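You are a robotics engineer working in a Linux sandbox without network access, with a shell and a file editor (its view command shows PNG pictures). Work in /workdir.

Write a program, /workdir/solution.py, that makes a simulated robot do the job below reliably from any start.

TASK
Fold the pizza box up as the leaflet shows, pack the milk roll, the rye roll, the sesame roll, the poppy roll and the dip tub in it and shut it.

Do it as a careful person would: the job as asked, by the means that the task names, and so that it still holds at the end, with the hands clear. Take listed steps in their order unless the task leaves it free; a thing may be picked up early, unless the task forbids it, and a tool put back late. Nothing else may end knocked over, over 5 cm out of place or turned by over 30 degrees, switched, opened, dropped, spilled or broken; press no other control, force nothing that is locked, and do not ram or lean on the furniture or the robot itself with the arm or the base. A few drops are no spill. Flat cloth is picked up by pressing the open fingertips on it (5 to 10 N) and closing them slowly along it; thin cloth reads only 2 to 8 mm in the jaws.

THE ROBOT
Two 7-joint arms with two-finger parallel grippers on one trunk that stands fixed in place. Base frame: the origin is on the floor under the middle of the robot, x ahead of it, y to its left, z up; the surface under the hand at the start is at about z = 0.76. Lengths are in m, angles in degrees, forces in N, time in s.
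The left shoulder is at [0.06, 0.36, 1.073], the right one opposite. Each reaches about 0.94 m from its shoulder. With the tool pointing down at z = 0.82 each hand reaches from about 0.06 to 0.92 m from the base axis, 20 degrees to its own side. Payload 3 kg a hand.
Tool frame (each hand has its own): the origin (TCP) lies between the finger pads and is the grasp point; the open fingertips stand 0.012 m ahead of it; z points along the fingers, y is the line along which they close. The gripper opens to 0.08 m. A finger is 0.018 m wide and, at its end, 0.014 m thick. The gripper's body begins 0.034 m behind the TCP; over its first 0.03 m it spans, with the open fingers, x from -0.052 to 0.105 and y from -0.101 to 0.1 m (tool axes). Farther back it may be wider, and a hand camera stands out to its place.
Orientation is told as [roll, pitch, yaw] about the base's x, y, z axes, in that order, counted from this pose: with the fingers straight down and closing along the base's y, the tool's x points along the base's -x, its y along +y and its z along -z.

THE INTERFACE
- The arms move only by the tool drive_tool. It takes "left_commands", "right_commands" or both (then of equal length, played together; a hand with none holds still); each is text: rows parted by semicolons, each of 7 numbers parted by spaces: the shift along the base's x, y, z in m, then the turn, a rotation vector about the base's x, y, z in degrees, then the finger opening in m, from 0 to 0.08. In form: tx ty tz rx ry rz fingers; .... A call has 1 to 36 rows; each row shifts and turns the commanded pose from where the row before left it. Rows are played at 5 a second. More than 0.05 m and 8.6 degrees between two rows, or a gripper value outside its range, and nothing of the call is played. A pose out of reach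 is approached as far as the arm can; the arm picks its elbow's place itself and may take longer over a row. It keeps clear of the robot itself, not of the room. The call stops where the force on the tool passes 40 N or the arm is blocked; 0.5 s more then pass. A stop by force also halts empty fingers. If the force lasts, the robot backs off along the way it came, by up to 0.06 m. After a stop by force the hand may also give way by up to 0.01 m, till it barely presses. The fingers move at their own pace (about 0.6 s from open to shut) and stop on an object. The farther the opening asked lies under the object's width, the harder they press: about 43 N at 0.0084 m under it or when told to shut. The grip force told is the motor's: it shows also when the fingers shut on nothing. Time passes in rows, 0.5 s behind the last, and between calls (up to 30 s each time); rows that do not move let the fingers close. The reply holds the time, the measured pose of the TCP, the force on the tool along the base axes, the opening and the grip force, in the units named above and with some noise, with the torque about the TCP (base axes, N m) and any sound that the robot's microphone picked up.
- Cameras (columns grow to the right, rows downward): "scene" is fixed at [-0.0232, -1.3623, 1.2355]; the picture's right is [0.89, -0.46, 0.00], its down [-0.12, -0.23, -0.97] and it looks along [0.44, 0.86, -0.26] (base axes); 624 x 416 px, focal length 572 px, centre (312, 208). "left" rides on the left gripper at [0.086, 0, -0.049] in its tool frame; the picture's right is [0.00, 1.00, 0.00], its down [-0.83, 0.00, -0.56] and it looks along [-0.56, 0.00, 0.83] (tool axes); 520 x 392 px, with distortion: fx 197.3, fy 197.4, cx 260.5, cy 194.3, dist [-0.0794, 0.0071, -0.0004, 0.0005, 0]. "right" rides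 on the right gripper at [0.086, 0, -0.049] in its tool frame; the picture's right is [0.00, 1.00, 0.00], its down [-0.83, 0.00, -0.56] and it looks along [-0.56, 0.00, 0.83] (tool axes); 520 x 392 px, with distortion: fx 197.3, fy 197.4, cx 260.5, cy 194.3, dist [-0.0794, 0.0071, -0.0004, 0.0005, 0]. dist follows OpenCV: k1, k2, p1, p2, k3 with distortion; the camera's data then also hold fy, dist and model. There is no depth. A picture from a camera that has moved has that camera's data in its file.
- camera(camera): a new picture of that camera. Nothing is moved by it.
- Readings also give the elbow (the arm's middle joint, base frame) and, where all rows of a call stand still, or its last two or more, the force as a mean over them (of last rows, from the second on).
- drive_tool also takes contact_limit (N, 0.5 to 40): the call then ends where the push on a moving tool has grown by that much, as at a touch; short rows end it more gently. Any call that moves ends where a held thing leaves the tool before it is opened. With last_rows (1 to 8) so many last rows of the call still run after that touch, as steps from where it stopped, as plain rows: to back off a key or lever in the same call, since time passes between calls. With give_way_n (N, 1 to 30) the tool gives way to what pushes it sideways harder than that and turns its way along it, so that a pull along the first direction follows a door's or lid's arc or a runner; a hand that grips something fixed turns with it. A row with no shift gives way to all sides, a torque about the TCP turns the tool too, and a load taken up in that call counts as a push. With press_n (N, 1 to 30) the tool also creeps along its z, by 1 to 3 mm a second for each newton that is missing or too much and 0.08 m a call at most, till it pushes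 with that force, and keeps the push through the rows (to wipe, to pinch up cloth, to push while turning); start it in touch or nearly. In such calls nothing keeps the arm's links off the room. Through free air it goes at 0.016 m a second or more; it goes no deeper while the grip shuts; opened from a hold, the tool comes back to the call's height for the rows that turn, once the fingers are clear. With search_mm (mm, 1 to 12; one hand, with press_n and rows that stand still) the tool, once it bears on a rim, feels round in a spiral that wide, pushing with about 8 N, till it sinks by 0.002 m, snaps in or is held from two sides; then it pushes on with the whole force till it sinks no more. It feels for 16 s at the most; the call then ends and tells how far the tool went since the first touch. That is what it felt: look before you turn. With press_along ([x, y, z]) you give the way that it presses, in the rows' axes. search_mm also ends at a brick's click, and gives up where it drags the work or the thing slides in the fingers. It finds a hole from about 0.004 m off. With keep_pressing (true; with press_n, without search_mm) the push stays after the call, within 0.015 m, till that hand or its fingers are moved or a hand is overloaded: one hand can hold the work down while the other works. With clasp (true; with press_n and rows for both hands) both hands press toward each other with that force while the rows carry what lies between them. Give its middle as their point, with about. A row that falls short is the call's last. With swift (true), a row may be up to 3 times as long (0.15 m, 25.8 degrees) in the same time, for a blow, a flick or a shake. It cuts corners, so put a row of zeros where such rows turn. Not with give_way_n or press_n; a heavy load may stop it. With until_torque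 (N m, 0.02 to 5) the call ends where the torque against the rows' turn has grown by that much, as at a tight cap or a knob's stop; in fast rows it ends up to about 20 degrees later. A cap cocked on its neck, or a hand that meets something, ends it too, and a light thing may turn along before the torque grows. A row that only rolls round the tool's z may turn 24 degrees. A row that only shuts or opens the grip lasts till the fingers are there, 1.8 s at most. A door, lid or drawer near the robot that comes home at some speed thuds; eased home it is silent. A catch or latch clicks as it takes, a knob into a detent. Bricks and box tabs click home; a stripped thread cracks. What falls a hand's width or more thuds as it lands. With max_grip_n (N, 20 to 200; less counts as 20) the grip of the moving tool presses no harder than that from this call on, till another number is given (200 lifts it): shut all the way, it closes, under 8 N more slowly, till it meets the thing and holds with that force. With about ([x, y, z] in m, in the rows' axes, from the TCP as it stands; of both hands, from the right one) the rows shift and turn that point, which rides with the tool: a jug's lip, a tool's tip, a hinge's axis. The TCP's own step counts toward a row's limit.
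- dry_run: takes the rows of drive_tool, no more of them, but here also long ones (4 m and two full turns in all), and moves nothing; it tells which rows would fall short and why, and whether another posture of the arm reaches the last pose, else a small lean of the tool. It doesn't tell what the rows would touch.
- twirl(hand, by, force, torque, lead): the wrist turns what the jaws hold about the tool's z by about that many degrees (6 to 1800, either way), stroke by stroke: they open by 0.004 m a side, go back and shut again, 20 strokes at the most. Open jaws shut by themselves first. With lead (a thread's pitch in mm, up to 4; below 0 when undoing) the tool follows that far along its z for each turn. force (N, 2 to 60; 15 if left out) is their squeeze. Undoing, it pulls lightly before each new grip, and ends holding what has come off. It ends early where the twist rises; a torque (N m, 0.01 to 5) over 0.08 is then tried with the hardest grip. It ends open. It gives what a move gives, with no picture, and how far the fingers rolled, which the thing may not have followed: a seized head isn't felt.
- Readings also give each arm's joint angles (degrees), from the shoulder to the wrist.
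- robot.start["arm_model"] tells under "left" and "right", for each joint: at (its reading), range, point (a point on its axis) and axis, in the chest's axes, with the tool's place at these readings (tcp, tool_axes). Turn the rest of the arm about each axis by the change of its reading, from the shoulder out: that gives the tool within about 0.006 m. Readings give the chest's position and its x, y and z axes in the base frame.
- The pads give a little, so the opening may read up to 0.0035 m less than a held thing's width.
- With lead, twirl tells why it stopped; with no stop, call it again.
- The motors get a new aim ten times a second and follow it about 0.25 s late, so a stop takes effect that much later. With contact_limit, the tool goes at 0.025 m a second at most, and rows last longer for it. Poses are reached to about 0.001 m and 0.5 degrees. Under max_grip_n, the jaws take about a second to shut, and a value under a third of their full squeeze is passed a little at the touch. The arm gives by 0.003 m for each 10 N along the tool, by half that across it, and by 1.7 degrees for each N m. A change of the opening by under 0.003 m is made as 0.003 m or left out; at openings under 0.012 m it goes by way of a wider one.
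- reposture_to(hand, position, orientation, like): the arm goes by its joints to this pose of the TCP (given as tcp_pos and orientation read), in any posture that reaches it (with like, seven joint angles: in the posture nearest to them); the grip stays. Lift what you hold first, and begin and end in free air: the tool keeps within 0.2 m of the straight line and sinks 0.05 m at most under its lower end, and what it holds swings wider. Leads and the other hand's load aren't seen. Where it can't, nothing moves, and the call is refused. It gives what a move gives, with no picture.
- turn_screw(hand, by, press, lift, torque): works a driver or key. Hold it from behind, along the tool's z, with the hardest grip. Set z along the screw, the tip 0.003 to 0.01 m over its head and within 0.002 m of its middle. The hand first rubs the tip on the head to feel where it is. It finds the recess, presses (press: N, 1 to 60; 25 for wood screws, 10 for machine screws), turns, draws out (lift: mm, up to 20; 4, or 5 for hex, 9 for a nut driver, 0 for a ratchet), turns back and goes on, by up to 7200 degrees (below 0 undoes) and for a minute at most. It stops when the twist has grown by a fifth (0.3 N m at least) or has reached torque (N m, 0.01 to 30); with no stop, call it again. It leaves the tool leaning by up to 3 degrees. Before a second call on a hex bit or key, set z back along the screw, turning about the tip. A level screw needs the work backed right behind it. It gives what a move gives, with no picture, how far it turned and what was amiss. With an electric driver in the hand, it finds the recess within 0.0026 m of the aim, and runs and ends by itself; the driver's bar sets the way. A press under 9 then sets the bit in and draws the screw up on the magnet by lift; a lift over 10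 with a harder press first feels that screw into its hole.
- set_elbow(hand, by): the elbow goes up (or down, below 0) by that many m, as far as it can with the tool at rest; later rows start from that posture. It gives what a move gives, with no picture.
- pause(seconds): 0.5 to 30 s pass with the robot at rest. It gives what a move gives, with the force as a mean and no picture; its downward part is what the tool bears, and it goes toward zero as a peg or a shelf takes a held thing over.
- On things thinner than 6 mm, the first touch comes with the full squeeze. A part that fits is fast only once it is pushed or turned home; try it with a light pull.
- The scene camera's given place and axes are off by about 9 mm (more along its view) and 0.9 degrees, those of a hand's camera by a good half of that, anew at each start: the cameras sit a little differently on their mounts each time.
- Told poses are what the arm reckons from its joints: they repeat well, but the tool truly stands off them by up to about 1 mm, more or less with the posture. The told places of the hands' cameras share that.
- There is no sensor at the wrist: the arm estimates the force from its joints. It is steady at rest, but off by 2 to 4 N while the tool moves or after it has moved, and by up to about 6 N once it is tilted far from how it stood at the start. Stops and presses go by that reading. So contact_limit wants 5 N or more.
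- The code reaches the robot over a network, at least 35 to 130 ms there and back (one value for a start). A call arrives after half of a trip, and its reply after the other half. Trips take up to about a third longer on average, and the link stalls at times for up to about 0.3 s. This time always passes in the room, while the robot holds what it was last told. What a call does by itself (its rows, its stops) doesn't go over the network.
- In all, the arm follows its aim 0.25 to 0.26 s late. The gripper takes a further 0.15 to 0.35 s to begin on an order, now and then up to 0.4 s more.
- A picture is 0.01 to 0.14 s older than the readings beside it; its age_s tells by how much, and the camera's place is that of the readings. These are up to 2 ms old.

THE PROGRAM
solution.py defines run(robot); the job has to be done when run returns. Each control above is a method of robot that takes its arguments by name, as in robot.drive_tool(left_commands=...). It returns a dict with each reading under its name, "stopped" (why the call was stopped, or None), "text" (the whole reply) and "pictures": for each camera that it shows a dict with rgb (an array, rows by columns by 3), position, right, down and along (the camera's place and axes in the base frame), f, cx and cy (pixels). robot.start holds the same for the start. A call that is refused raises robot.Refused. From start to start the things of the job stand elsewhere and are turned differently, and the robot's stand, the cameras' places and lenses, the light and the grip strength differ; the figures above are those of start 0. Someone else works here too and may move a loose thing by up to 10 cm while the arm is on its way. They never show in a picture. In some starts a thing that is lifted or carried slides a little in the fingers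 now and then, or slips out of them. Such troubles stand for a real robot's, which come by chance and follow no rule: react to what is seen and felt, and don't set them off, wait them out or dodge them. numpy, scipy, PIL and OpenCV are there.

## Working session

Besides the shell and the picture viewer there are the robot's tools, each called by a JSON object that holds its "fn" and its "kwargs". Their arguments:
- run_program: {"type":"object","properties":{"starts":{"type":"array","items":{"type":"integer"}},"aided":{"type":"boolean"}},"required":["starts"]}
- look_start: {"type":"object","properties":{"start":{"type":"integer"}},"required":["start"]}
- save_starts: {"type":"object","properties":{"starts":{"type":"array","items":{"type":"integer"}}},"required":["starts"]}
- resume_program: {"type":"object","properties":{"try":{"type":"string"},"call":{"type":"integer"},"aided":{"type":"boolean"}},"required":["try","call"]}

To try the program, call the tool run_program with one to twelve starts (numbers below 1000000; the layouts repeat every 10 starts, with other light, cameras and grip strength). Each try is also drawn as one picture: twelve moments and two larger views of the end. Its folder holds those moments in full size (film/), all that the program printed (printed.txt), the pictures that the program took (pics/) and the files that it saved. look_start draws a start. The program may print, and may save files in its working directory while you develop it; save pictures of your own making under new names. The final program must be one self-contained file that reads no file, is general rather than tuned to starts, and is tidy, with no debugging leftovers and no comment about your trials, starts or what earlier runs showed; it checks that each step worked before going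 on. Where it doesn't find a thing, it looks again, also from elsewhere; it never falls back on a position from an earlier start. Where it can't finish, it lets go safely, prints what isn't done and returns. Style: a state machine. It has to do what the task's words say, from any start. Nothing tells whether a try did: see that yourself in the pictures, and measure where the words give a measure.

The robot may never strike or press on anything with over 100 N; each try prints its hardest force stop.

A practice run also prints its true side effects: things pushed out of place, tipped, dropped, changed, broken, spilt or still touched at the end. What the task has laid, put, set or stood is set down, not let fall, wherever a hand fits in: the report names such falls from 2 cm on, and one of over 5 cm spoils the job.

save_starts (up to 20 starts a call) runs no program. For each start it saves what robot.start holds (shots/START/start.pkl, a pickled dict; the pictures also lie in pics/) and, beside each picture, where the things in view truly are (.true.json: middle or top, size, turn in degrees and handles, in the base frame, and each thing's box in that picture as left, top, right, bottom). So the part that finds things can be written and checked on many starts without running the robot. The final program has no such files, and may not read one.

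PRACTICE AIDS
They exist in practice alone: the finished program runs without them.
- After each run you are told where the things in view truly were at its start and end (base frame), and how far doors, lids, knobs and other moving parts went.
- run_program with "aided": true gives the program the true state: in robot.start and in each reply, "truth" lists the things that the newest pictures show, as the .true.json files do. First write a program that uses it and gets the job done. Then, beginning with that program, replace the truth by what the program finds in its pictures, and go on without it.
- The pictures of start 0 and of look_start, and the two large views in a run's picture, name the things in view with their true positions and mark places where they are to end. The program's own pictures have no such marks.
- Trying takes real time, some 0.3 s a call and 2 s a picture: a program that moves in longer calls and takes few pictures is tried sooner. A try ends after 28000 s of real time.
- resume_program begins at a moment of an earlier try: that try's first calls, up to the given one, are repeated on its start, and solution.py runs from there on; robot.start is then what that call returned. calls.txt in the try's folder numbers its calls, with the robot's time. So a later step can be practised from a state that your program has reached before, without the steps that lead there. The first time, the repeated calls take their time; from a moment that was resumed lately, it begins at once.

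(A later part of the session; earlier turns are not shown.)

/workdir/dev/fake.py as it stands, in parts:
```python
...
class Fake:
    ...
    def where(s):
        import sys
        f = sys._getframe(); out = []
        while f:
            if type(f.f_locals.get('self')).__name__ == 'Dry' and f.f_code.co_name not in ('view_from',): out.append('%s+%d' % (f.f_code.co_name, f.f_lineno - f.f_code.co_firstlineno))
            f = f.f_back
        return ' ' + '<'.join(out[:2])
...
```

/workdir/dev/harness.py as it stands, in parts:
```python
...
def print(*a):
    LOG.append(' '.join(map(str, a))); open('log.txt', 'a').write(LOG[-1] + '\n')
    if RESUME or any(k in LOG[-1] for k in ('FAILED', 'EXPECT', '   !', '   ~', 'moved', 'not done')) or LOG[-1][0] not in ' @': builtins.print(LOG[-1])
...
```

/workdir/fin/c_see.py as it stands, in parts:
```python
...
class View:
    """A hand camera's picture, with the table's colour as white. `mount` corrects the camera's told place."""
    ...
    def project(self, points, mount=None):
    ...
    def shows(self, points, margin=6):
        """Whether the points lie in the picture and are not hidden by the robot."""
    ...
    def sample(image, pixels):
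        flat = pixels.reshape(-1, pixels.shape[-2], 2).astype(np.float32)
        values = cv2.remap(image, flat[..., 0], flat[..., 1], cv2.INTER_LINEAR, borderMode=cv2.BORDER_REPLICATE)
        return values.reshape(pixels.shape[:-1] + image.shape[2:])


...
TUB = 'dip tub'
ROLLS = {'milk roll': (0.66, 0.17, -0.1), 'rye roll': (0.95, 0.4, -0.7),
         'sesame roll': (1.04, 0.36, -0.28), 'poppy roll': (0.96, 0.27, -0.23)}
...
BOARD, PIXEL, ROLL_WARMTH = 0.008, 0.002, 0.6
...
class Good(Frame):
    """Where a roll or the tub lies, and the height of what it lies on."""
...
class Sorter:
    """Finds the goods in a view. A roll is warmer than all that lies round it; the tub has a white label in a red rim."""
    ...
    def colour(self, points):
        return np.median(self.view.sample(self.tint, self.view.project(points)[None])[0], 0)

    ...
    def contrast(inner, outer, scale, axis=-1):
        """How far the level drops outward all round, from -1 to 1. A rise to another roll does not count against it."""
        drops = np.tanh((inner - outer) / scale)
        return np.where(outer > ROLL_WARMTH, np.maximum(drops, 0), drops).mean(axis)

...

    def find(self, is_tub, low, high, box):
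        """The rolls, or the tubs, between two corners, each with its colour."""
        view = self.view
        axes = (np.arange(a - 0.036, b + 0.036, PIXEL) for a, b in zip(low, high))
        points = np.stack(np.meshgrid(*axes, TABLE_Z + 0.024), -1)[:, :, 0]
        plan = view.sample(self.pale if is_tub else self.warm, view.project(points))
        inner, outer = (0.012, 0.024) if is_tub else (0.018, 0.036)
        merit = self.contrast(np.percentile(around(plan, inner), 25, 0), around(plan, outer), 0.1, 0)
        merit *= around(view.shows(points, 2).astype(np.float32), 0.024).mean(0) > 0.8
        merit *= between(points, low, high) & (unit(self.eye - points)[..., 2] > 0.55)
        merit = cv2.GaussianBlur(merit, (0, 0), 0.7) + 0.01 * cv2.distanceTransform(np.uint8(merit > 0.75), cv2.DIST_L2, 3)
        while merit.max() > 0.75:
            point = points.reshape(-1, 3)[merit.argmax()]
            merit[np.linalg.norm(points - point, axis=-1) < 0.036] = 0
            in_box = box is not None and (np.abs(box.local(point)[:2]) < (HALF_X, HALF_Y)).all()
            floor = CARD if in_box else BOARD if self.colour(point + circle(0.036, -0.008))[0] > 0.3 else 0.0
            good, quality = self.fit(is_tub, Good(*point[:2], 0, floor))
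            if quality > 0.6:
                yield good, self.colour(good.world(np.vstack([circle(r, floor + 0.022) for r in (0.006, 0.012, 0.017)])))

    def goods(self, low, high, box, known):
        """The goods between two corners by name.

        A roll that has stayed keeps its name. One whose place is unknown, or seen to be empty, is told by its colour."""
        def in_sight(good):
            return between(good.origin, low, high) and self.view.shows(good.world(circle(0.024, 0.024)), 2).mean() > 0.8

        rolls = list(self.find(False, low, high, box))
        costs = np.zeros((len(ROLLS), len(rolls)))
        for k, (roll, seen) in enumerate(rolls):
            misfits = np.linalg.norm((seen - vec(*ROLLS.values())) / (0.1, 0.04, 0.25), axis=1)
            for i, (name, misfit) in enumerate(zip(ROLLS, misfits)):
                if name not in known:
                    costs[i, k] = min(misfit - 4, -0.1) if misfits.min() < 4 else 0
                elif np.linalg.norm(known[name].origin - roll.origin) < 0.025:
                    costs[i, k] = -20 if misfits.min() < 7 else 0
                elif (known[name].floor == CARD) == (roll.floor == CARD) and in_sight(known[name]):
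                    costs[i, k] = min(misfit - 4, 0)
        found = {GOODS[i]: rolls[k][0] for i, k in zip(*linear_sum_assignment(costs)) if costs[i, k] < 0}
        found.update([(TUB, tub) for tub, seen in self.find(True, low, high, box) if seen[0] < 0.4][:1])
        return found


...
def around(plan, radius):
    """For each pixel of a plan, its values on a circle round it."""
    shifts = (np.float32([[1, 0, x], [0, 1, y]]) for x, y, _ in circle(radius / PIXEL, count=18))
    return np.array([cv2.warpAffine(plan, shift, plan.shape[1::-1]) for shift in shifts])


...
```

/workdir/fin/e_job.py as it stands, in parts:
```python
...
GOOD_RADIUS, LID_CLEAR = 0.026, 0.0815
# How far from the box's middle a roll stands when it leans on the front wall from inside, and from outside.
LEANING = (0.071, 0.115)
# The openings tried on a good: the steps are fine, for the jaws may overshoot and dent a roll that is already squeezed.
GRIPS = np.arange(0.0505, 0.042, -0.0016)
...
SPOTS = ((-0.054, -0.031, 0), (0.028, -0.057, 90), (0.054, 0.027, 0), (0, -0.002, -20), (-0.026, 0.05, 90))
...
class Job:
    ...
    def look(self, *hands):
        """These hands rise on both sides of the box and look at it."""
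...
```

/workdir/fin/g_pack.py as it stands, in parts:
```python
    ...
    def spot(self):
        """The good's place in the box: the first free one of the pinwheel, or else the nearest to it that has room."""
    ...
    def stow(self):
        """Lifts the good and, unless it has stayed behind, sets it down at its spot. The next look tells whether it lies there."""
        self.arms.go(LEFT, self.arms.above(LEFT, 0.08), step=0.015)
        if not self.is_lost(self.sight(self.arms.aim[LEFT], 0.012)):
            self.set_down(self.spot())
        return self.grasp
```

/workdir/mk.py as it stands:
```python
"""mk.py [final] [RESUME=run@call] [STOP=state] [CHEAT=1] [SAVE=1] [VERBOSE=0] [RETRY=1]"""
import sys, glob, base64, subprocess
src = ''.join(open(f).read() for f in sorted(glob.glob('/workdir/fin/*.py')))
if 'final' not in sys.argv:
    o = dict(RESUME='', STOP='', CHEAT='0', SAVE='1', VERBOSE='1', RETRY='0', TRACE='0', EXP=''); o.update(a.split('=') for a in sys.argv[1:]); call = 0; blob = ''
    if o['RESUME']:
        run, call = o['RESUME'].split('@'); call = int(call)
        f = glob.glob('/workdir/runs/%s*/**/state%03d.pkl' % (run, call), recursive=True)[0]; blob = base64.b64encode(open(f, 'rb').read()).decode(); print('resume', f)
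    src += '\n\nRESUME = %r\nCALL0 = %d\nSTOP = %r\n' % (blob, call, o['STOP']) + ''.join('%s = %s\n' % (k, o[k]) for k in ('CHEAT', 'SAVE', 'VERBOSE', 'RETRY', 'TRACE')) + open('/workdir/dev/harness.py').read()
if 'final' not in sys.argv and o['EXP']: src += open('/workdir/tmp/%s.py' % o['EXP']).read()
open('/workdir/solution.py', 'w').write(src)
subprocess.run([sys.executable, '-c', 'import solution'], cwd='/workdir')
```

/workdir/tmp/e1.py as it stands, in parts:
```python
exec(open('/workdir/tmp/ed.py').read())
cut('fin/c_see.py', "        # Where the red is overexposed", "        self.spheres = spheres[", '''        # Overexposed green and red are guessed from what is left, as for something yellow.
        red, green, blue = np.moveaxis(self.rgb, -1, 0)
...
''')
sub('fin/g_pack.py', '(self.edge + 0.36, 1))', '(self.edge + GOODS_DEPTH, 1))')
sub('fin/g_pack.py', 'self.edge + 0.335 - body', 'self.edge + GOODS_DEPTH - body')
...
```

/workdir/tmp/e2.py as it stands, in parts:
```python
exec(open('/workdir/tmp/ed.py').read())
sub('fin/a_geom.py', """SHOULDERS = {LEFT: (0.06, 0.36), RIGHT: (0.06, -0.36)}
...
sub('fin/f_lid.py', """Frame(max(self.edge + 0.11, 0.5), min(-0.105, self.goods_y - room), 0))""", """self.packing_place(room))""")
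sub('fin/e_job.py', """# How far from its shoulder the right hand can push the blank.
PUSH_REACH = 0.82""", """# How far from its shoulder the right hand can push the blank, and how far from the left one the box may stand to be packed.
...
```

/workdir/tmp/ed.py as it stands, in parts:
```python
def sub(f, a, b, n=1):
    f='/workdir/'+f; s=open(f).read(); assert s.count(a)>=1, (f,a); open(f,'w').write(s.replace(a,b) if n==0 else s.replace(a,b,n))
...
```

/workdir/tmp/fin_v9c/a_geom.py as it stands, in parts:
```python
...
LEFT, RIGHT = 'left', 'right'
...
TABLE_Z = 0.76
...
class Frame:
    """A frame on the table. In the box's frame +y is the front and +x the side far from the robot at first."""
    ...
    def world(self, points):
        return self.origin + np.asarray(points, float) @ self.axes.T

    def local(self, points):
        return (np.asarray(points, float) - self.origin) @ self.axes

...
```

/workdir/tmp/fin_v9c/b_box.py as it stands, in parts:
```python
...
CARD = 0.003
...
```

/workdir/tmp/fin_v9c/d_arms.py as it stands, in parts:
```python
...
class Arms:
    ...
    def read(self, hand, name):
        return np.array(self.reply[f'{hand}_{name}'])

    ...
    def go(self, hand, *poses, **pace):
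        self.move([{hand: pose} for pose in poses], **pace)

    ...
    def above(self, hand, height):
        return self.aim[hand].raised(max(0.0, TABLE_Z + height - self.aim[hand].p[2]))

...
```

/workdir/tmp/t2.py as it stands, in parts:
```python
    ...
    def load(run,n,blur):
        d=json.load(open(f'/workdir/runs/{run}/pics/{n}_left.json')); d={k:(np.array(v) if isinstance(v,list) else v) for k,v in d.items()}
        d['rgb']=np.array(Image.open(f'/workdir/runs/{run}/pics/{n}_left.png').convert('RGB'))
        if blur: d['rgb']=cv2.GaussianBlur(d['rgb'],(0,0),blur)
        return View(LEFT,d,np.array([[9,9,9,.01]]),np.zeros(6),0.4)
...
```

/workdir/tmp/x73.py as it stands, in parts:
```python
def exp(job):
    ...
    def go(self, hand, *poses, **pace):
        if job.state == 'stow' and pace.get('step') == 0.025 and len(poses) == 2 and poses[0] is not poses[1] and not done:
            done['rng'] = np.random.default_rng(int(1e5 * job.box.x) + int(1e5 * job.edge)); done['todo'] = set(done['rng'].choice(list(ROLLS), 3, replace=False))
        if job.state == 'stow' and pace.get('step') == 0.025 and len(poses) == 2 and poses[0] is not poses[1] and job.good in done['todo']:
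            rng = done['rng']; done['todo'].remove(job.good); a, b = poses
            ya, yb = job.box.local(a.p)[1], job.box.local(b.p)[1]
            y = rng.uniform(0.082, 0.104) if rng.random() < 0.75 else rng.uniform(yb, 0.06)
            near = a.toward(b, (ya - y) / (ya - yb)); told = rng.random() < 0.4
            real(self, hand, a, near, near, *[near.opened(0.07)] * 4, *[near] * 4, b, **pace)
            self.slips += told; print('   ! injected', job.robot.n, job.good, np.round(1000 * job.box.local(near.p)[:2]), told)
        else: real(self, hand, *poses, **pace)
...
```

{"fn": "resume_program", "kwargs": {"try": "156_start3043", "call": 334, "aided": true}}

```text
start 3043: the program ran to its end; ended at 856 s after 133 calls; force stops 0; side effects: none; picture: runs/157_start3043/film.png
truly, at the start (base frame, m): pizza box middle [0.608, -0.288, 0.761], turned -171.0 degrees; milk roll middle [0.47, 0.145, 0.782], turned -77.0 degrees; pizza box inside top [0.608, -0.29, 0.763], turned -171.0 degrees; rye roll middle [0.488, 0.063, 0.781], turned -52.0 degrees; sesame roll middle [0.554, 0.164, 0.781], turned -27.0 degrees; poppy roll middle [0.572, 0.082, 0.781], turned -2.0 degrees; dip tub middle [0.671, 0.062, 0.773], turned -99.0 degrees; pizza box leaflet middle [0.83, 0.16, 0.893], turned -75.0 degrees; pizza box right side middle [0.491, -0.307, 0.761], turned to 0.0 degrees (shut 90.0, open 0.0); bread board middle [0.521, 0.114, 0.764], turned -77.0 degrees; pizza box right front ear middle [0.472, -0.186, 0.761], turned to -0.0 degrees (shut 90.0, open 0.0); pizza box front wall middle [0.588, -0.166, 0.761], turned to -0.0 degrees (shut 90.0, open 0.0); pizza box wall top middle [0.583, -0.137, 0.761], turned to -0.0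 degrees (shut 90.0, open 0.0); pizza box right back ear middle [0.511, -0.428, 0.761], turned to 0.0 degrees (shut 90.0, open 0.0); pizza box inner wall middle [0.579, -0.108, 0.761], turned to -0.0 degrees (shut 90.0, open 0.0); pizza box back wall middle [0.628, -0.41, 0.761], turned to -0.0 degrees (shut 90.0, open 0.0)
truly, at the end (base frame, m): pizza box middle [0.514, -0.138, 0.761], turned -177.0 degrees; milk roll middle [0.457, -0.145, 0.776], turned 86.0 degrees; pizza box inside top [0.514, -0.139, 0.763], turned -177.0 degrees; rye roll middle [0.49, 0.066, 0.781], turned -53.0 degrees; sesame roll middle [0.554, 0.164, 0.781], turned -27.0 degrees; poppy roll middle [0.572, 0.082, 0.781], turned -2.0 degrees; dip tub middle [0.671, 0.062, 0.773], turned -99.0 degrees; pizza box lid flap middle [0.53, -0.459, 0.872], turned to 49.2 degrees (shut 90.0, open 0.0); pizza box right lid wing middle [0.439, -0.368, 0.838], turned to 92.0 degrees (shut 90.0, open 0.0); pizza box lid middle [0.526, -0.368, 0.817], turned to -1.8 degrees (shut 90.0, open 0.0); pizza box left lid wing middle [0.612, -0.359, 0.838], turned to 91.8 degrees (shut 90.0, open 0.0); pizza box wall top middle [0.509, -0.044, 0.815], turned to 88.8 degrees (shut 90.0, open 0.0); pizza box right side middle [0.422, -0.142, 0.788], turned to 89.8 degrees (shut 90.0, open 0.0); pizza box inner wall middle [0.509, -0.048, 0.789], turned to 90.4 degrees (shut 90.0, open 0.0); pizza box left side middle [0.605, -0.133, 0.788], turned to 90.1 degrees (shut 90.0, open 0.0); pizza box front wall middle [0.509, -0.041, 0.788], turned to 89.5 degrees (shut 90.0, open 0.0)
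truly, parts that move: pizza box right side turns from 90 (shut) to 0 (open) degrees: 0 at the start, 0 to 155.3 on the way, 89.8 at the end; pizza box right front ear turns from 90 (shut) to 0 (open) degrees: -0 at the start, -52.6 to 161.7 on the way, 89.6 at the end; pizza box front wall turns from 90 (shut) to 0 (open) degrees: -0 at the start, -0.1 to 90.5 on the way, 89.5 at the end; pizza box wall top turns from 90 (shut) to 0 (open) degrees: -0 at the start, -0 to 97.9 on the way, 88.8 at the end; pizza box right back ear turns from 90 (shut) to 0 (open) degrees: 0 at the start, -59.9 to 163.7 on the way, 84.5 at the end; pizza box inner wall turns from 90 (shut) to 0 (open) degrees: -0 at the start, -0 to 108.7 on the way, 90.4 at the end; pizza box back wall turns from 90 (shut) to 0 (open) degrees: -0 at the start, -0.1 to 24.5 on the way, 23.7 at the end; pizza box left side turns from 90 (shut) to 0 (open) degrees: 0 at the start, -0.1 to 156.4 on the way, 90.1 at the end
es [ 1. -2.] tilt 170
   see 385 milk roll None lies [ 1. -2.] tilt 170
   see 387 milk roll None lies [ 1. -2.] tilt 170
   see 389 milk roll None lies [ 1. -2.] tilt 170
   see 391 milk roll [-0.  0.] yaw -7 floor 0.003/-0.004 lies [ 1. -2.] tilt 170
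@391 grasp
   see 393 milk roll None lies [ 1. -2.] tilt 170
@393 find_good
   see 396 milk roll None lies [ 1. -2.] tilt 170
   see 398 milk roll None lies [ 1. -2.] tilt 170
   see 400 milk roll None lies [ 1. -2.] tilt 170
   see 402 milk roll None lies [ 1. -2.] tilt 170
   see 404 milk roll [-0. -0.] yaw -15 floor 0.003/-0.004 lies [ 1. -2.] tilt 170
@404 grasp
   see 406 milk roll None lies [ 1. -2.] tilt 170
@406 find_good
   see 409 milk roll None lies [ 1. -2.] tilt 170
   see 411 milk roll [-17.  84.] yaw 19 floor 0.003/-0.004 lies [ 1. -2.] tilt 170
@411 grasp
   moved milk roll [ 17. -84.] -0.004 hand z 0.125
   see 413 milk roll None lies [ 1. -2.] tilt 170
@413 find_good
   see 416 milk roll None lies [ 1. -2.] tilt 170
   see 418 milk roll None lies [ 1. -2.] tilt 170
   see 420 milk roll None lies [ 1. -2.] tilt 170
   see 422 milk roll None lies [ 1. -2.] tilt 170
   see 424 milk roll [0. 0.] yaw -7 floor 0.003/-0.004 lies [ 1. -2.] tilt 170
@424 grasp
   see 426 milk roll None lies [ 1. -2.] tilt 170
@426 find_good
   see 429 milk roll None lies [ 1. -2.] tilt 170
   see 431 milk roll None lies [ 1. -2.] tilt 170
   see 433 milk roll None lies [ 1. -2.] tilt 170
   see 435 milk roll None lies [ 1. -2.] tilt 170
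   see 437 milk roll [ 1. -0.] yaw -7 floor 0.003/-0.004 lies [ 1. -2.] tilt 170
@437 grasp
   see 439 milk roll None lies [ 1. -2.] tilt 170
@439 find_good
   see 442 milk roll None lies [ 1. -2.] tilt 170
   see 444 milk roll None lies [ 1. -2.] tilt 170
   see 446 milk roll None lies [ 1. -2.] tilt 170
   see 448 milk roll None lies [ 1. -2.] tilt 170
   see 450 milk roll [-0. -0.] yaw -7 floor 0.003/-0.004 lies [ 1. -2.] tilt 170
@450 grasp
   see 452 milk roll None lies [ 1. -2.] tilt 170
@452 find_good
   see 455 milk roll None lies [ 1. -2.] tilt 170
   see 457 milk roll None lies [ 1. -2.] tilt 170
   see 459 milk roll None lies [ 1. -2.] tilt 170
   see 461 milk roll None lies [ 1. -2.] tilt 170
   see 463 milk roll [ 0. -0.] yaw -3 floor 0.003/-0.004 lies [ 1. -2.] tilt 170
@463 grasp
   see 465 milk roll None lies [ 1. -2.] tilt 170
Not done: packing the milk roll, packing the rye roll, packing the sesame roll, packing the poppy roll, packing the dip tub, shutting the box
```

```bash
cd /workdir; head -40 runs/157_start3043/log.txt | cut -c1-150; ls runs/157_start3043 | grep goods | head -14 | tr '\n' ' '
```

```text
@334 grasp
   see 336 milk roll None 
   see 338 milk roll [-3.  3.] yaw 0 floor 0.008/-0.008 
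   see 341 milk roll None 
   see 343 milk roll None 
   see 345 milk roll None 
   see 347 milk roll [-3.  2.] yaw 0 floor 0.008/-0.008 
   feel 50.5 50.8/0.8 50.8/1.4 50.8/1.0 50.8/1.1 50.8/1.1 50.8/0.7 = 0.98
@354 stow
   feel 50.5 50.7/0.5 50.7/0.8 50.7/0.8 50.7/0.9 50.7/0.8 50.7/0.7 = 0.80
@365 grasp
   see 367 milk roll None lies [ 1. -2.] tilt 170
@367 find_good
   see 370 milk roll None lies [ 1. -2.] tilt 170
   see 372 milk roll None lies [ 1. -2.] tilt 170
   see 374 milk roll None lies [ 1. -2.] tilt 170
   see 376 milk roll None lies [ 1. -2.] tilt 170
   see 378 milk roll [-0. -0.] yaw -15 floor 0.003/-0.004 lies [ 1. -2.] tilt 170
@378 grasp
   see 380 milk roll None lies [ 1. -2.] tilt 170
@380 find_good
   see 383 milk roll None lies [ 1. -2.] tilt 170
   see 385 milk roll None lies [ 1. -2.] tilt 170
   see 387 milk roll None lies [ 1. -2.] tilt 170
   see 389 milk roll None lies [ 1. -2.] tilt 170
   see 391 milk roll [-0.  0.] yaw -7 floor 0.003/-0.004 lies [ 1. -2.] tilt 170
@391 grasp
   see 393 milk roll None lies [ 1. -2.] tilt 170
@393 find_good
   see 396 milk roll None lies [ 1. -2.] tilt 170
   see 398 milk roll None lies [ 1. -2.] tilt 170
   see 400 milk roll None lies [ 1. -2.] tilt 170
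   see 402 milk roll None lies [ 1. -2.] tilt 170
   see 404 milk roll [-0. -0.] yaw -15 floor 0.003/-0.004 lies [ 1. -2.] tilt 170
@404 grasp
   see 406 milk roll None lies [ 1. -2.] tilt 170
@406 find_good
   see 409 milk roll None lies [ 1. -2.] tilt 170
   see 411 milk roll [-17.  84.] yaw 19 floor 0.003/-0.004 lies [ 1. -2.] tilt 170
@411 grasp
goods336.pkl goods338.pkl goods341.pkl goods343.pkl goods345.pkl goods347.pkl goods357.pkl goods367.pkl goods370.pkl goods372.pkl goods374.pkl goods376.pkl goods378.pkl goods380.pkl 
```

```bash
cd /workdir; python tmp/t6.py 157_start3043:347 157_start3043:357 157_start3043:367 157_start3043:378 157_start3043:411 157_start3043:341 | grep -o "^157.*merit [-0-9.]*\|col.*"; sed -n '1,36p' runs/157_start3043/calls.txt | cut -c1-200 | tail -26; ls runs/157_start3043/film
```

```text
157_start3043:347 [0.465 0.016 0.972] 0 q 0.70 off [-3.  3.] merit 0.79
col [ 0.69  0.22 -0.51]
157_start3043:357 [0.464 0.013 0.84 ] -71 q 0.06 off [4. 8.] merit -0.36
col [0.52 0.13 0.08]
157_start3043:367 [ 0.51  -0.137  0.897] -90 q 0.89 off [1. 2.] merit 0.72
col [ 0.53  0.13 -0.1 ]
157_start3043:378 [0.5   0.008 0.972] 0 q 0.80 off [-1.  2.] merit 0.73
col [ 0.57  0.15 -0.26]
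157_start3043:411 [0.54  0.108 0.972] 0 q 0.92 off [0. 2.] merit 0.54
col [ 0.61  0.17 -0.36]
157_start3043:341 [0.464 0.014 0.822] -71 q 0.47 off [ 1. -5.] merit 0.66
col [0.52 0.12 0.02]
11 18.4 s drive_tool
12 18.5 s camera
13 20.7 s drive_tool
14 20.7 s camera
15 23.3 s drive_tool
16 23.4 s camera
17 25.5 s drive_tool
18 28.1 s drive_tool
19 30.1 s drive_tool
20 31.0 s drive_tool
21 34.4 s drive_tool
22 35.8 s drive_tool
23 39.9 s drive_tool
24 40.9 s drive_tool
25 43.1 s drive_tool
26 43.1 s camera
27 45.6 s drive_tool
28 47.5 s drive_tool
29 48.5 s drive_tool
30 51.4 s drive_tool
31 52.8 s drive_tool
32 59.2 s drive_tool
33 60.1 s drive_tool
34 61.9 s drive_tool
35 62.0 s camera
36 64.3 s drive_tool
00_0s.png
01_40s.png
02_64s.png
03_106s.png
04_149s.png
05_206s.png
06_263s.png
07_366s.png
08_507s.png
09_671s.png
10_751s.png
11_856s.png
```

View /workdir/tmp/v.png

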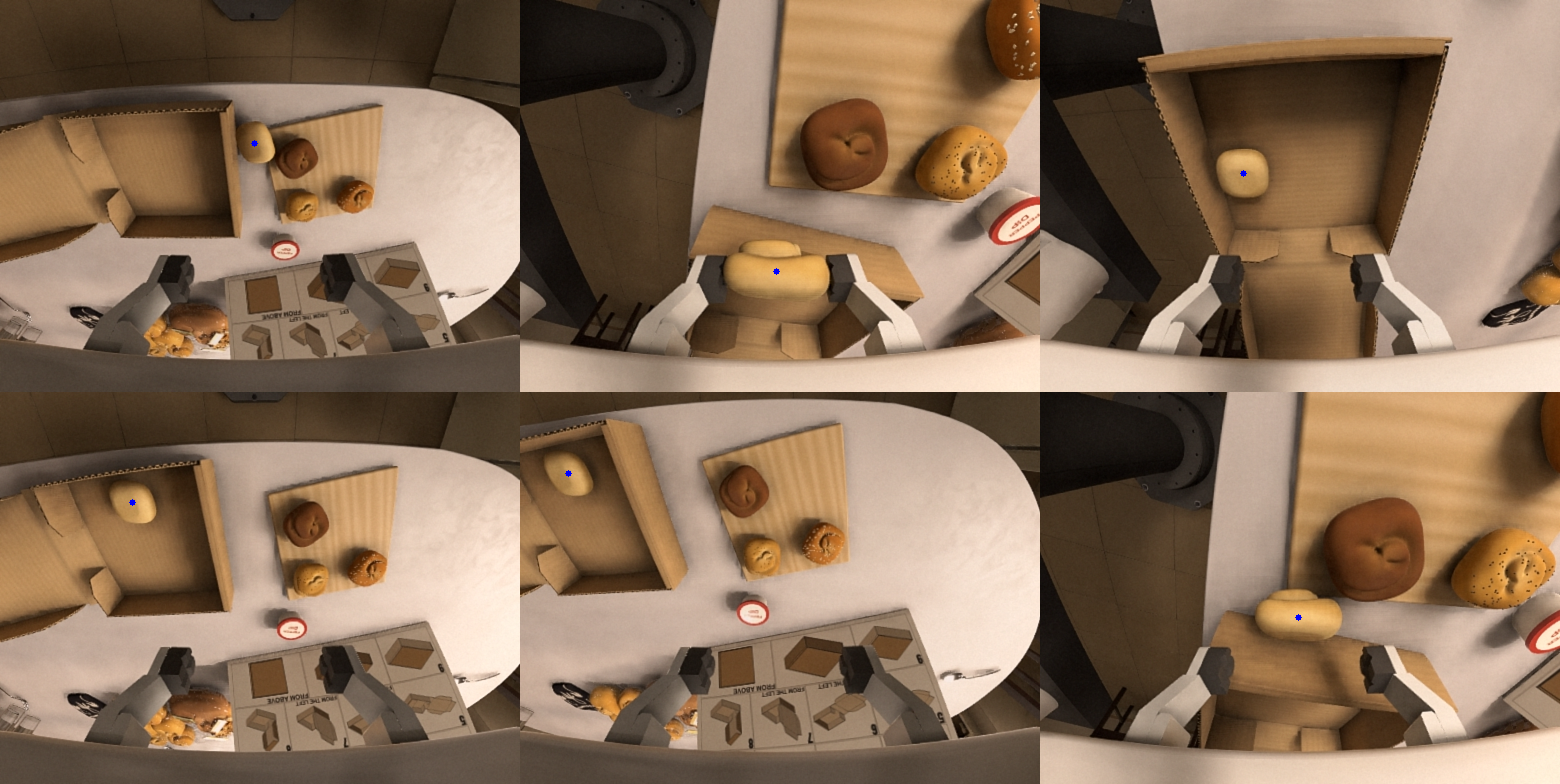

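```bash
cd /workdir; cat > tmp/t7.py <<'E'
import sys, pickle, glob, numpy as np, cv2
exec(''.join(open(f).read() for f in sorted(glob.glob('/workdir/fin/*.py'))))
from multiprocessing import Pool
def one(f):
    G=pickle.load(open(f,'rb'))
    if G['state'] not in ('grasp','stow','find_good') or abs(G['hand'][0][2]-0.897)>0.002: return []
    v=View(*G['view'],G['edge']); so=Sorter(v); box=Frame(G['box']['x'],G['box']['y'],G['box']['angle'])
    p=G['hand'][0][:2]; low,high=p-0.13,p+0.13
    axes=(np.arange(a-0.036,b+0.036,PIXEL) for a,b in zip(low,high))
    points=np.stack(np.meshgrid(*axes,TABLE_Z+0.024),-1)[:,:,0]
    plan=v.sample(so.warm,v.project(points))
    merit=so.contrast(np.percentile(around(plan,0.018),25,0),around(plan,0.036),0.1,0)
    merit*=around(v.shows(points,2).astype(np.float32),0.024).mean(0)>0.8
    merit=cv2.GaussianBlur(merit,(0,0),0.7)
    T={k:np.array(t['centre'][:2]) for k,t in G['true'].items()}; out=[]
    for x,y,_ in SPOTS:
        c=box.world((x,y,0))[:2]
        if all(np.linalg.norm(c-t)>0.045 for t in T.values()):
            out.append(('empty',merit[np.linalg.norm(points[...,:2]-c,axis=-1)<0.012].max(),f))
    for k,c in T.items():
        l=box.local((*c,TABLE_Z))
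        if k!=TUB and abs(l[0])<.09 and abs(l[1])<.09 and G['true'][k]['centre'][2]<0.785:
            out.append((k[:4]+('^' if G['true'][k]['tilt']<90 else 'v'),merit[np.linalg.norm(points[...,:2]-c,axis=-1)<0.012].max(),f))
    return out
fs=[f for r in ('149','154','155','156','157') for f in glob.glob(f'runs/{r}_*/goods*.pkl')]
R=sum(Pool(4).map(one,fs,16),[])
for k in sorted({r[0] for r in R}):
    m=np.array([r[1] for r in R if r[0]==k]); print(k,len(m),np.round(np.percentile(m,[0,2,10,50,90,98,100]),2))
print(sorted([r for r in R if r[0]=='empty'],key=lambda r:-r[1])[:4])
print(sorted([r for r in R if r[0]!='empty' and '157' not in r[2]],key=lambda r:r[1])[:8])
E
time python tmp/t7.py
```

```text
empty 714 [-0.41 -0.25 -0.05  0.14  0.29  0.42  0.5 ]
milk^ 229 [0.76 0.83 0.91 0.96 0.99 1.   1.  ]
milkv 79 [0.68 0.69 0.7  0.86 0.92 0.93 0.93]
popp^ 124 [0.88 0.89 0.9  0.94 0.99 1.   1.  ]
poppv 10 [0.78 0.79 0.85 0.87 0.9  0.95 0.96]
rye ^ 161 [0.94 0.94 0.96 0.99 1.   1.   1.  ]
rye v 65 [0.99 0.99 1.   1.   1.   1.   1.  ]
sesa^ 142 [0.94 0.94 0.96 0.99 1.   1.   1.  ]
sesav 29 [0.95 0.95 0.98 1.   1.   1.   1.  ]
[('empty', np.float32(0.49755135), 'runs/154_start7908/goods376.pkl'), ('empty', np.float32(0.47425616), 'runs/154_start7908/goods412.pkl'), ('empty', np.float32(0.4660139), 'runs/154_start7908/goods312.pkl'), ('empty', np.float32(0.46177396), 'runs/156_start3046/goods539.pkl')]
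[('milkv', np.float32(0.71873415), 'runs/156_start3040/goods348.pkl'), ('milkv', np.float32(0.727178), 'runs/156_start3040/goods345.pkl'), ('milkv', np.float32(0.74403435), 'runs/156_start3040/goods368.pkl'), ('milkv', np.float32(0.7442151), 'runs/156_start3040/goods512.pkl'), ('milkv', np.float32(0.7446341), 'runs/156_start3040/goods370.pkl'), ('milk^', np.float32(0.75734276), 'runs/155_start3045/goods359.pkl'), ('milkv', np.float32(0.75766826), 'runs/156_start3040/goods515.pkl'), ('milk^', np.float32(0.75812626), 'runs/155_start3045/goods431.pkl')]
real	0m8.957s
user	0m14.709s
sys	0m1.715s
```

```bash
cd /workdir; python - <<'E'
exec(open('/workdir/tmp/ed.py').read())
sub('fin/c_see.py','''    def find(self, is_tub, low, high, box):
        """The rolls, or the tubs, between two corners, each with its colour."""
''','''    def find(self, is_tub, low, high, box, expected=()):
        """The rolls, or the tubs, between two corners, each with its colour. Where one is expected, less contrast will do."""
''')
sub('fin/c_see.py','''        while merit.max() > 0.75:
''','''        likely = np.any([np.linalg.norm((points - good.origin)[..., :2], axis=-1) < 0.012 for good in expected], 0)
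        merit *= merit > np.where(likely, 0.6, 0.75)
        while merit.any():
''')
sub('fin/c_see.py','''list(self.find(False, low, high, box))''','''list(self.find(False, low, high, box, [known[name] for name in ROLLS if name in known]))''')
sub('fin/g_pack.py','''        """Lifts the good and, unless it has stayed behind, sets it down at its spot. The next look tells whether it lies there."""
        self.arms.go(LEFT, self.arms.above(LEFT, 0.08), step=0.015)
''','''        """Lifts the good and, unless it has stayed behind, sets it down at its spot. The next look tells whether it lies there."""
        good = self.goods[self.good]
        self.arms.go(LEFT, self.arms.above(LEFT, 0.08), step=0.015)
        if good.floor != CARD and self.box.local(good.origin)[1] < BESIDE_BOX:
            self.look(RIGHT)
''')
sub('fin/e_job.py','''# How far from the box's middle a roll stands when it leans on the front wall from inside, and from outside.
LEANING = (0.071, 0.115)
''','''# How far from the box's middle a roll leans on the front wall, inside and outside; taking one that near may shift the box.
LEANING, BESIDE_BOX = (0.071, 0.115), 0.145
''')
E
cat > tmp/t8.py <<'E'
import sys, pickle, glob, numpy as np, cv2
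exec(''.join(open(f).read() for f in sorted(glob.glob('/workdir/fin/*.py'))))
from multiprocessing import Pool
def one(d):
    out=[]; first={}; ys=[]
    for f in sorted(glob.glob(d+'/goods*.pkl')):
        G=pickle.load(open(f,'rb'))
        T={k:np.array(t['centre'][:2]) for k,t in G['true'].items()}
        if G['state'] not in ('grasp','stow','find_good'): continue
        box=Frame(G['box']['x'],G['box']['y'],G['box']['angle'])
        if not first:
            first=T; ys=[box.local((*c,TABLE_Z))[1] for c in T.values()]
        gone=[c for k,c in first.items() if k!=TUB and all(np.linalg.norm(c-t)>0.045 for t in T.values())]
        gone=[c for c in gone if np.abs(c-G['hand'][0][:2]).max()<0.13]
        if not gone: continue
        v=View(*G['view'],G['edge']); so=Sorter(v)
        for c in gone:
            hits=[g for g,col in so.find(False,c-0.012,c+0.012,box,[Good(*c,0,BOARD)])]
            out.append((len(hits),f,G['state']))
    return out,ys
ds=[d for r in ('149','154','155','156') for d in glob.glob(f'runs/{r}_*')]
R=Pool(4).map(one,ds); O=sum([r[0] for r in R],[])
print(len(O),'empty places checked; false finds:',[o for o in O if o[0]])
print('nearest good to the box middle (y), per run:',np.sort([round(min(r[1]),3) for r in R if r[1]])[:12])
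E
time python tmp/t8.py
```

```text
1403 empty places checked; false finds: [(1, 'runs/154_start3001/goods514.pkl', 'grasp'), (1, 'runs/154_start3001/goods690.pkl', 'grasp'), (1, 'runs/154_start3001/goods804.pkl', 'grasp'), (1, 'runs/154_start3064/goods510.pkl', 'grasp'), (1, 'runs/154_start3064/goods515.pkl', 'grasp'), (1, 'runs/154_start3064/goods598.pkl', 'grasp'), (1, 'runs/154_start3036/goods508.pkl', 'grasp'), (1, 'runs/154_start3036/goods596.pkl', 'grasp'), (1, 'runs/154_start3036/goods684.pkl', 'grasp'), (1, 'runs/154_start3067/goods509.pkl', 'grasp'), (1, 'runs/154_start3067/goods514.pkl', 'grasp'), (1, 'runs/154_start7908/goods588.pkl', 'grasp'), (1, 'runs/154_start3023/goods506.pkl', 'grasp'), (1, 'runs/154_start3023/goods592.pkl', 'grasp'), (1, 'runs/154_start3023/goods757.pkl', 'grasp'), (1, 'runs/154_start3023/goods831.pkl', 'grasp'), (1, 'runs/154_start6009/goods511.pkl', 'grasp'), (1, 'runs/154_start6009/goods597.pkl', 'grasp'), (1, 'runs/154_start3090/goods506.pkl', 'grasp'), (1, 'runs/154_start3090/goods594.pkl', 'grasp'), (1, 'runs/154_start3090/goods708.pkl', 'grasp'), (1, 'runs/154_start3015/goods516.pkl', 'grasp'), (1, 'runs/154_start3015/goods602.pkl', 'grasp'), (1, 'runs/154_start3015/goods677.pkl', 'grasp'), (1, 'runs/154_start3015/goods752.pkl', 'grasp')]
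nearest good to the box middle (y), per run: [0.172 0.172 0.174 0.174 0.175 0.176 0.176 0.176 0.178 0.179 0.191 0.192]
real	0m8.831s
user	0m14.364s
sys	0m1.143s
```

```bash
cd /workdir; python - <<'E'
import sys, pickle, glob, numpy as np, cv2
exec(''.join(open(f).read() for f in sorted(glob.glob('/workdir/fin/*.py'))))
for f in ('runs/154_start3001/goods514.pkl','runs/154_start3064/goods510.pkl','runs/154_start3036/goods508.pkl','runs/154_start3015/goods602.pkl'):
    d=f.rsplit('/',1)[0]
    for g in sorted(glob.glob(d+'/goods*.pkl')):
        F=pickle.load(open(g,'rb'))
        if F['state']=='grasp': break
    G=pickle.load(open(f,'rb')); box=Frame(G['box']['x'],G['box']['y'],G['box']['angle']); so=Sorter(View(*G['view'],G['edge']))
    print(f,G['good'],G['packed'][-1:],{k[:4]:np.round(t['centre'][:2],3).tolist() for k,t in G['true'].items()})
    for k,t in F['true'].items():
        c=np.array(t['centre'][:2])
        if k!=TUB:
            a=[(np.round(g.origin[:2],3),np.round(col,2)) for g,col in so.find(False,c-0.012,c+0.012,box,[Good(*c,0,BOARD)])]; b=len(list(so.find(False,c-0.012,c+0.012,box)))
            if a: print('    ',k,c,a,'without the prior:',b)
E
```

```text
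runs/154_start3001/goods514.pkl dip tub ['poppy roll'] {'milk': [0.457, -0.137], 'rye ': [0.539, -0.164], 'sesa': [0.565, -0.08], 'popp': [0.511, -0.108], 'dip ': [0.529, 0.195]}
     sesame roll [0.573 0.222] [(array([0.575, 0.231]), array([ 0.45,  0.15, -0.21], dtype=float32))] without the prior: 0
runs/154_start3064/goods510.pkl dip tub ['poppy roll'] {'milk': [0.456, -0.223], 'rye ': [0.539, -0.247], 'sesa': [0.561, -0.164], 'popp': [0.511, -0.194], 'dip ': [0.545, 0.036]}
     sesame roll [0.573 0.072] [(array([0.58 , 0.082]), array([ 0.42,  0.14, -0.13], dtype=float32))] without the prior: 0
runs/154_start3036/goods508.pkl dip tub ['poppy roll'] {'milk': [0.446, -0.138], 'rye ': [0.529, -0.164], 'sesa': [0.556, -0.079], 'popp': [0.501, -0.108], 'dip ': [0.483, 0.193]}
     poppy roll [0.525 0.162] [(array([0.525, 0.155]), array([ 0.48,  0.16, -0.17], dtype=float32))] without the prior: 0
runs/154_start3015/goods602.pkl dip tub ['poppy roll'] {'milk': [0.555, -0.136], 'rye ': [0.637, -0.161], 'sesa': [0.662, -0.08], 'popp': [0.608, -0.106], 'dip ': [0.638, 0.145]}
     sesame roll [0.668 0.18 ] [(array([0.677, 0.193]), array([ 0.45,  0.14, -0.14], dtype=float32))] without the prior: 0
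```

```bash
cd /workdir; python - <<'E'
exec(open('/workdir/tmp/ed.py').read())
sub('fin/c_see.py','''list(self.find(False, low, high, box, [known[name] for name in ROLLS if name in known]))''','''list(self.find(False, low, high, box, [good for name, good in known.items() if name != TUB and good.floor == CARD]))''')
sub('fin/c_see.py','''Where one is expected, less contrast will do."""''','''At the expected places less contrast will do."""''')
E
awk 'length>135{print FILENAME": "FNR": "length}' fin/*.py
cat > tmp/t9.py <<'E'
import sys, pickle, glob, numpy as np, cv2
exec(''.join(open(f).read() for f in sorted(glob.glob('/workdir/fin/*.py'))))
from multiprocessing import Pool
def one(f):
    G=pickle.load(open(f,'rb'))
    if G['state'] not in ('grasp','stow','find_good','exp'): return []
    box=Frame(G['box']['x'],G['box']['y'],G['box']['angle']); T={k:np.array(t['centre'][:2]) for k,t in G['true'].items()}
    if not T: return []
    so=Sorter(View(*G['view'],G['edge'])); out=[]
    for x,y,_ in SPOTS:
        c=box.world((x,y,0))[:2]
        if np.abs(c-G['hand'][0][:2]).max()<0.22 and all(np.linalg.norm(c-t)>0.045 for t in T.values()):
            a=[np.round(col,2) for g,col in so.find(False,c-0.012,c+0.012,box,[Good(*c,0,CARD)])]
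            out.append((a,a and len(list(so.find(False,c-0.012,c+0.012,box))),f,np.round(G['hand'][0][2],3)))
    return out
fs=[f for r in ('149','154','155','156','157') for f in glob.glob(f'runs/{r}_*/goods*.pkl')]
R=sum(Pool(4).map(one,fs,16),[]); bad=[r for r in R if r[0]]
print(len(R),'empty spots in the box; false finds',len(bad)); print(*bad[:12],sep='\n')
E
time python tmp/t9.py
```

```text
2039 empty spots in the box; false finds 0

real	0m15.064s
user	0m24.835s
sys	0m3.163s
```

```bash
cd /workdir; sed -e 's/rng.uniform(0.082, 0.104) if rng.random() < 0.75/rng.uniform(0.092, 0.105) if rng.random() < 0.9/' tmp/x73.py > tmp/x74.py; python dev/dry.py 3 | tail -2; python mk.py STOP=raise_lid RETRY=1 VERBOSE=0 EXP=x74
```

```text
flap         | ml=8(j4 flap+13)
time 824.7000000000303
```

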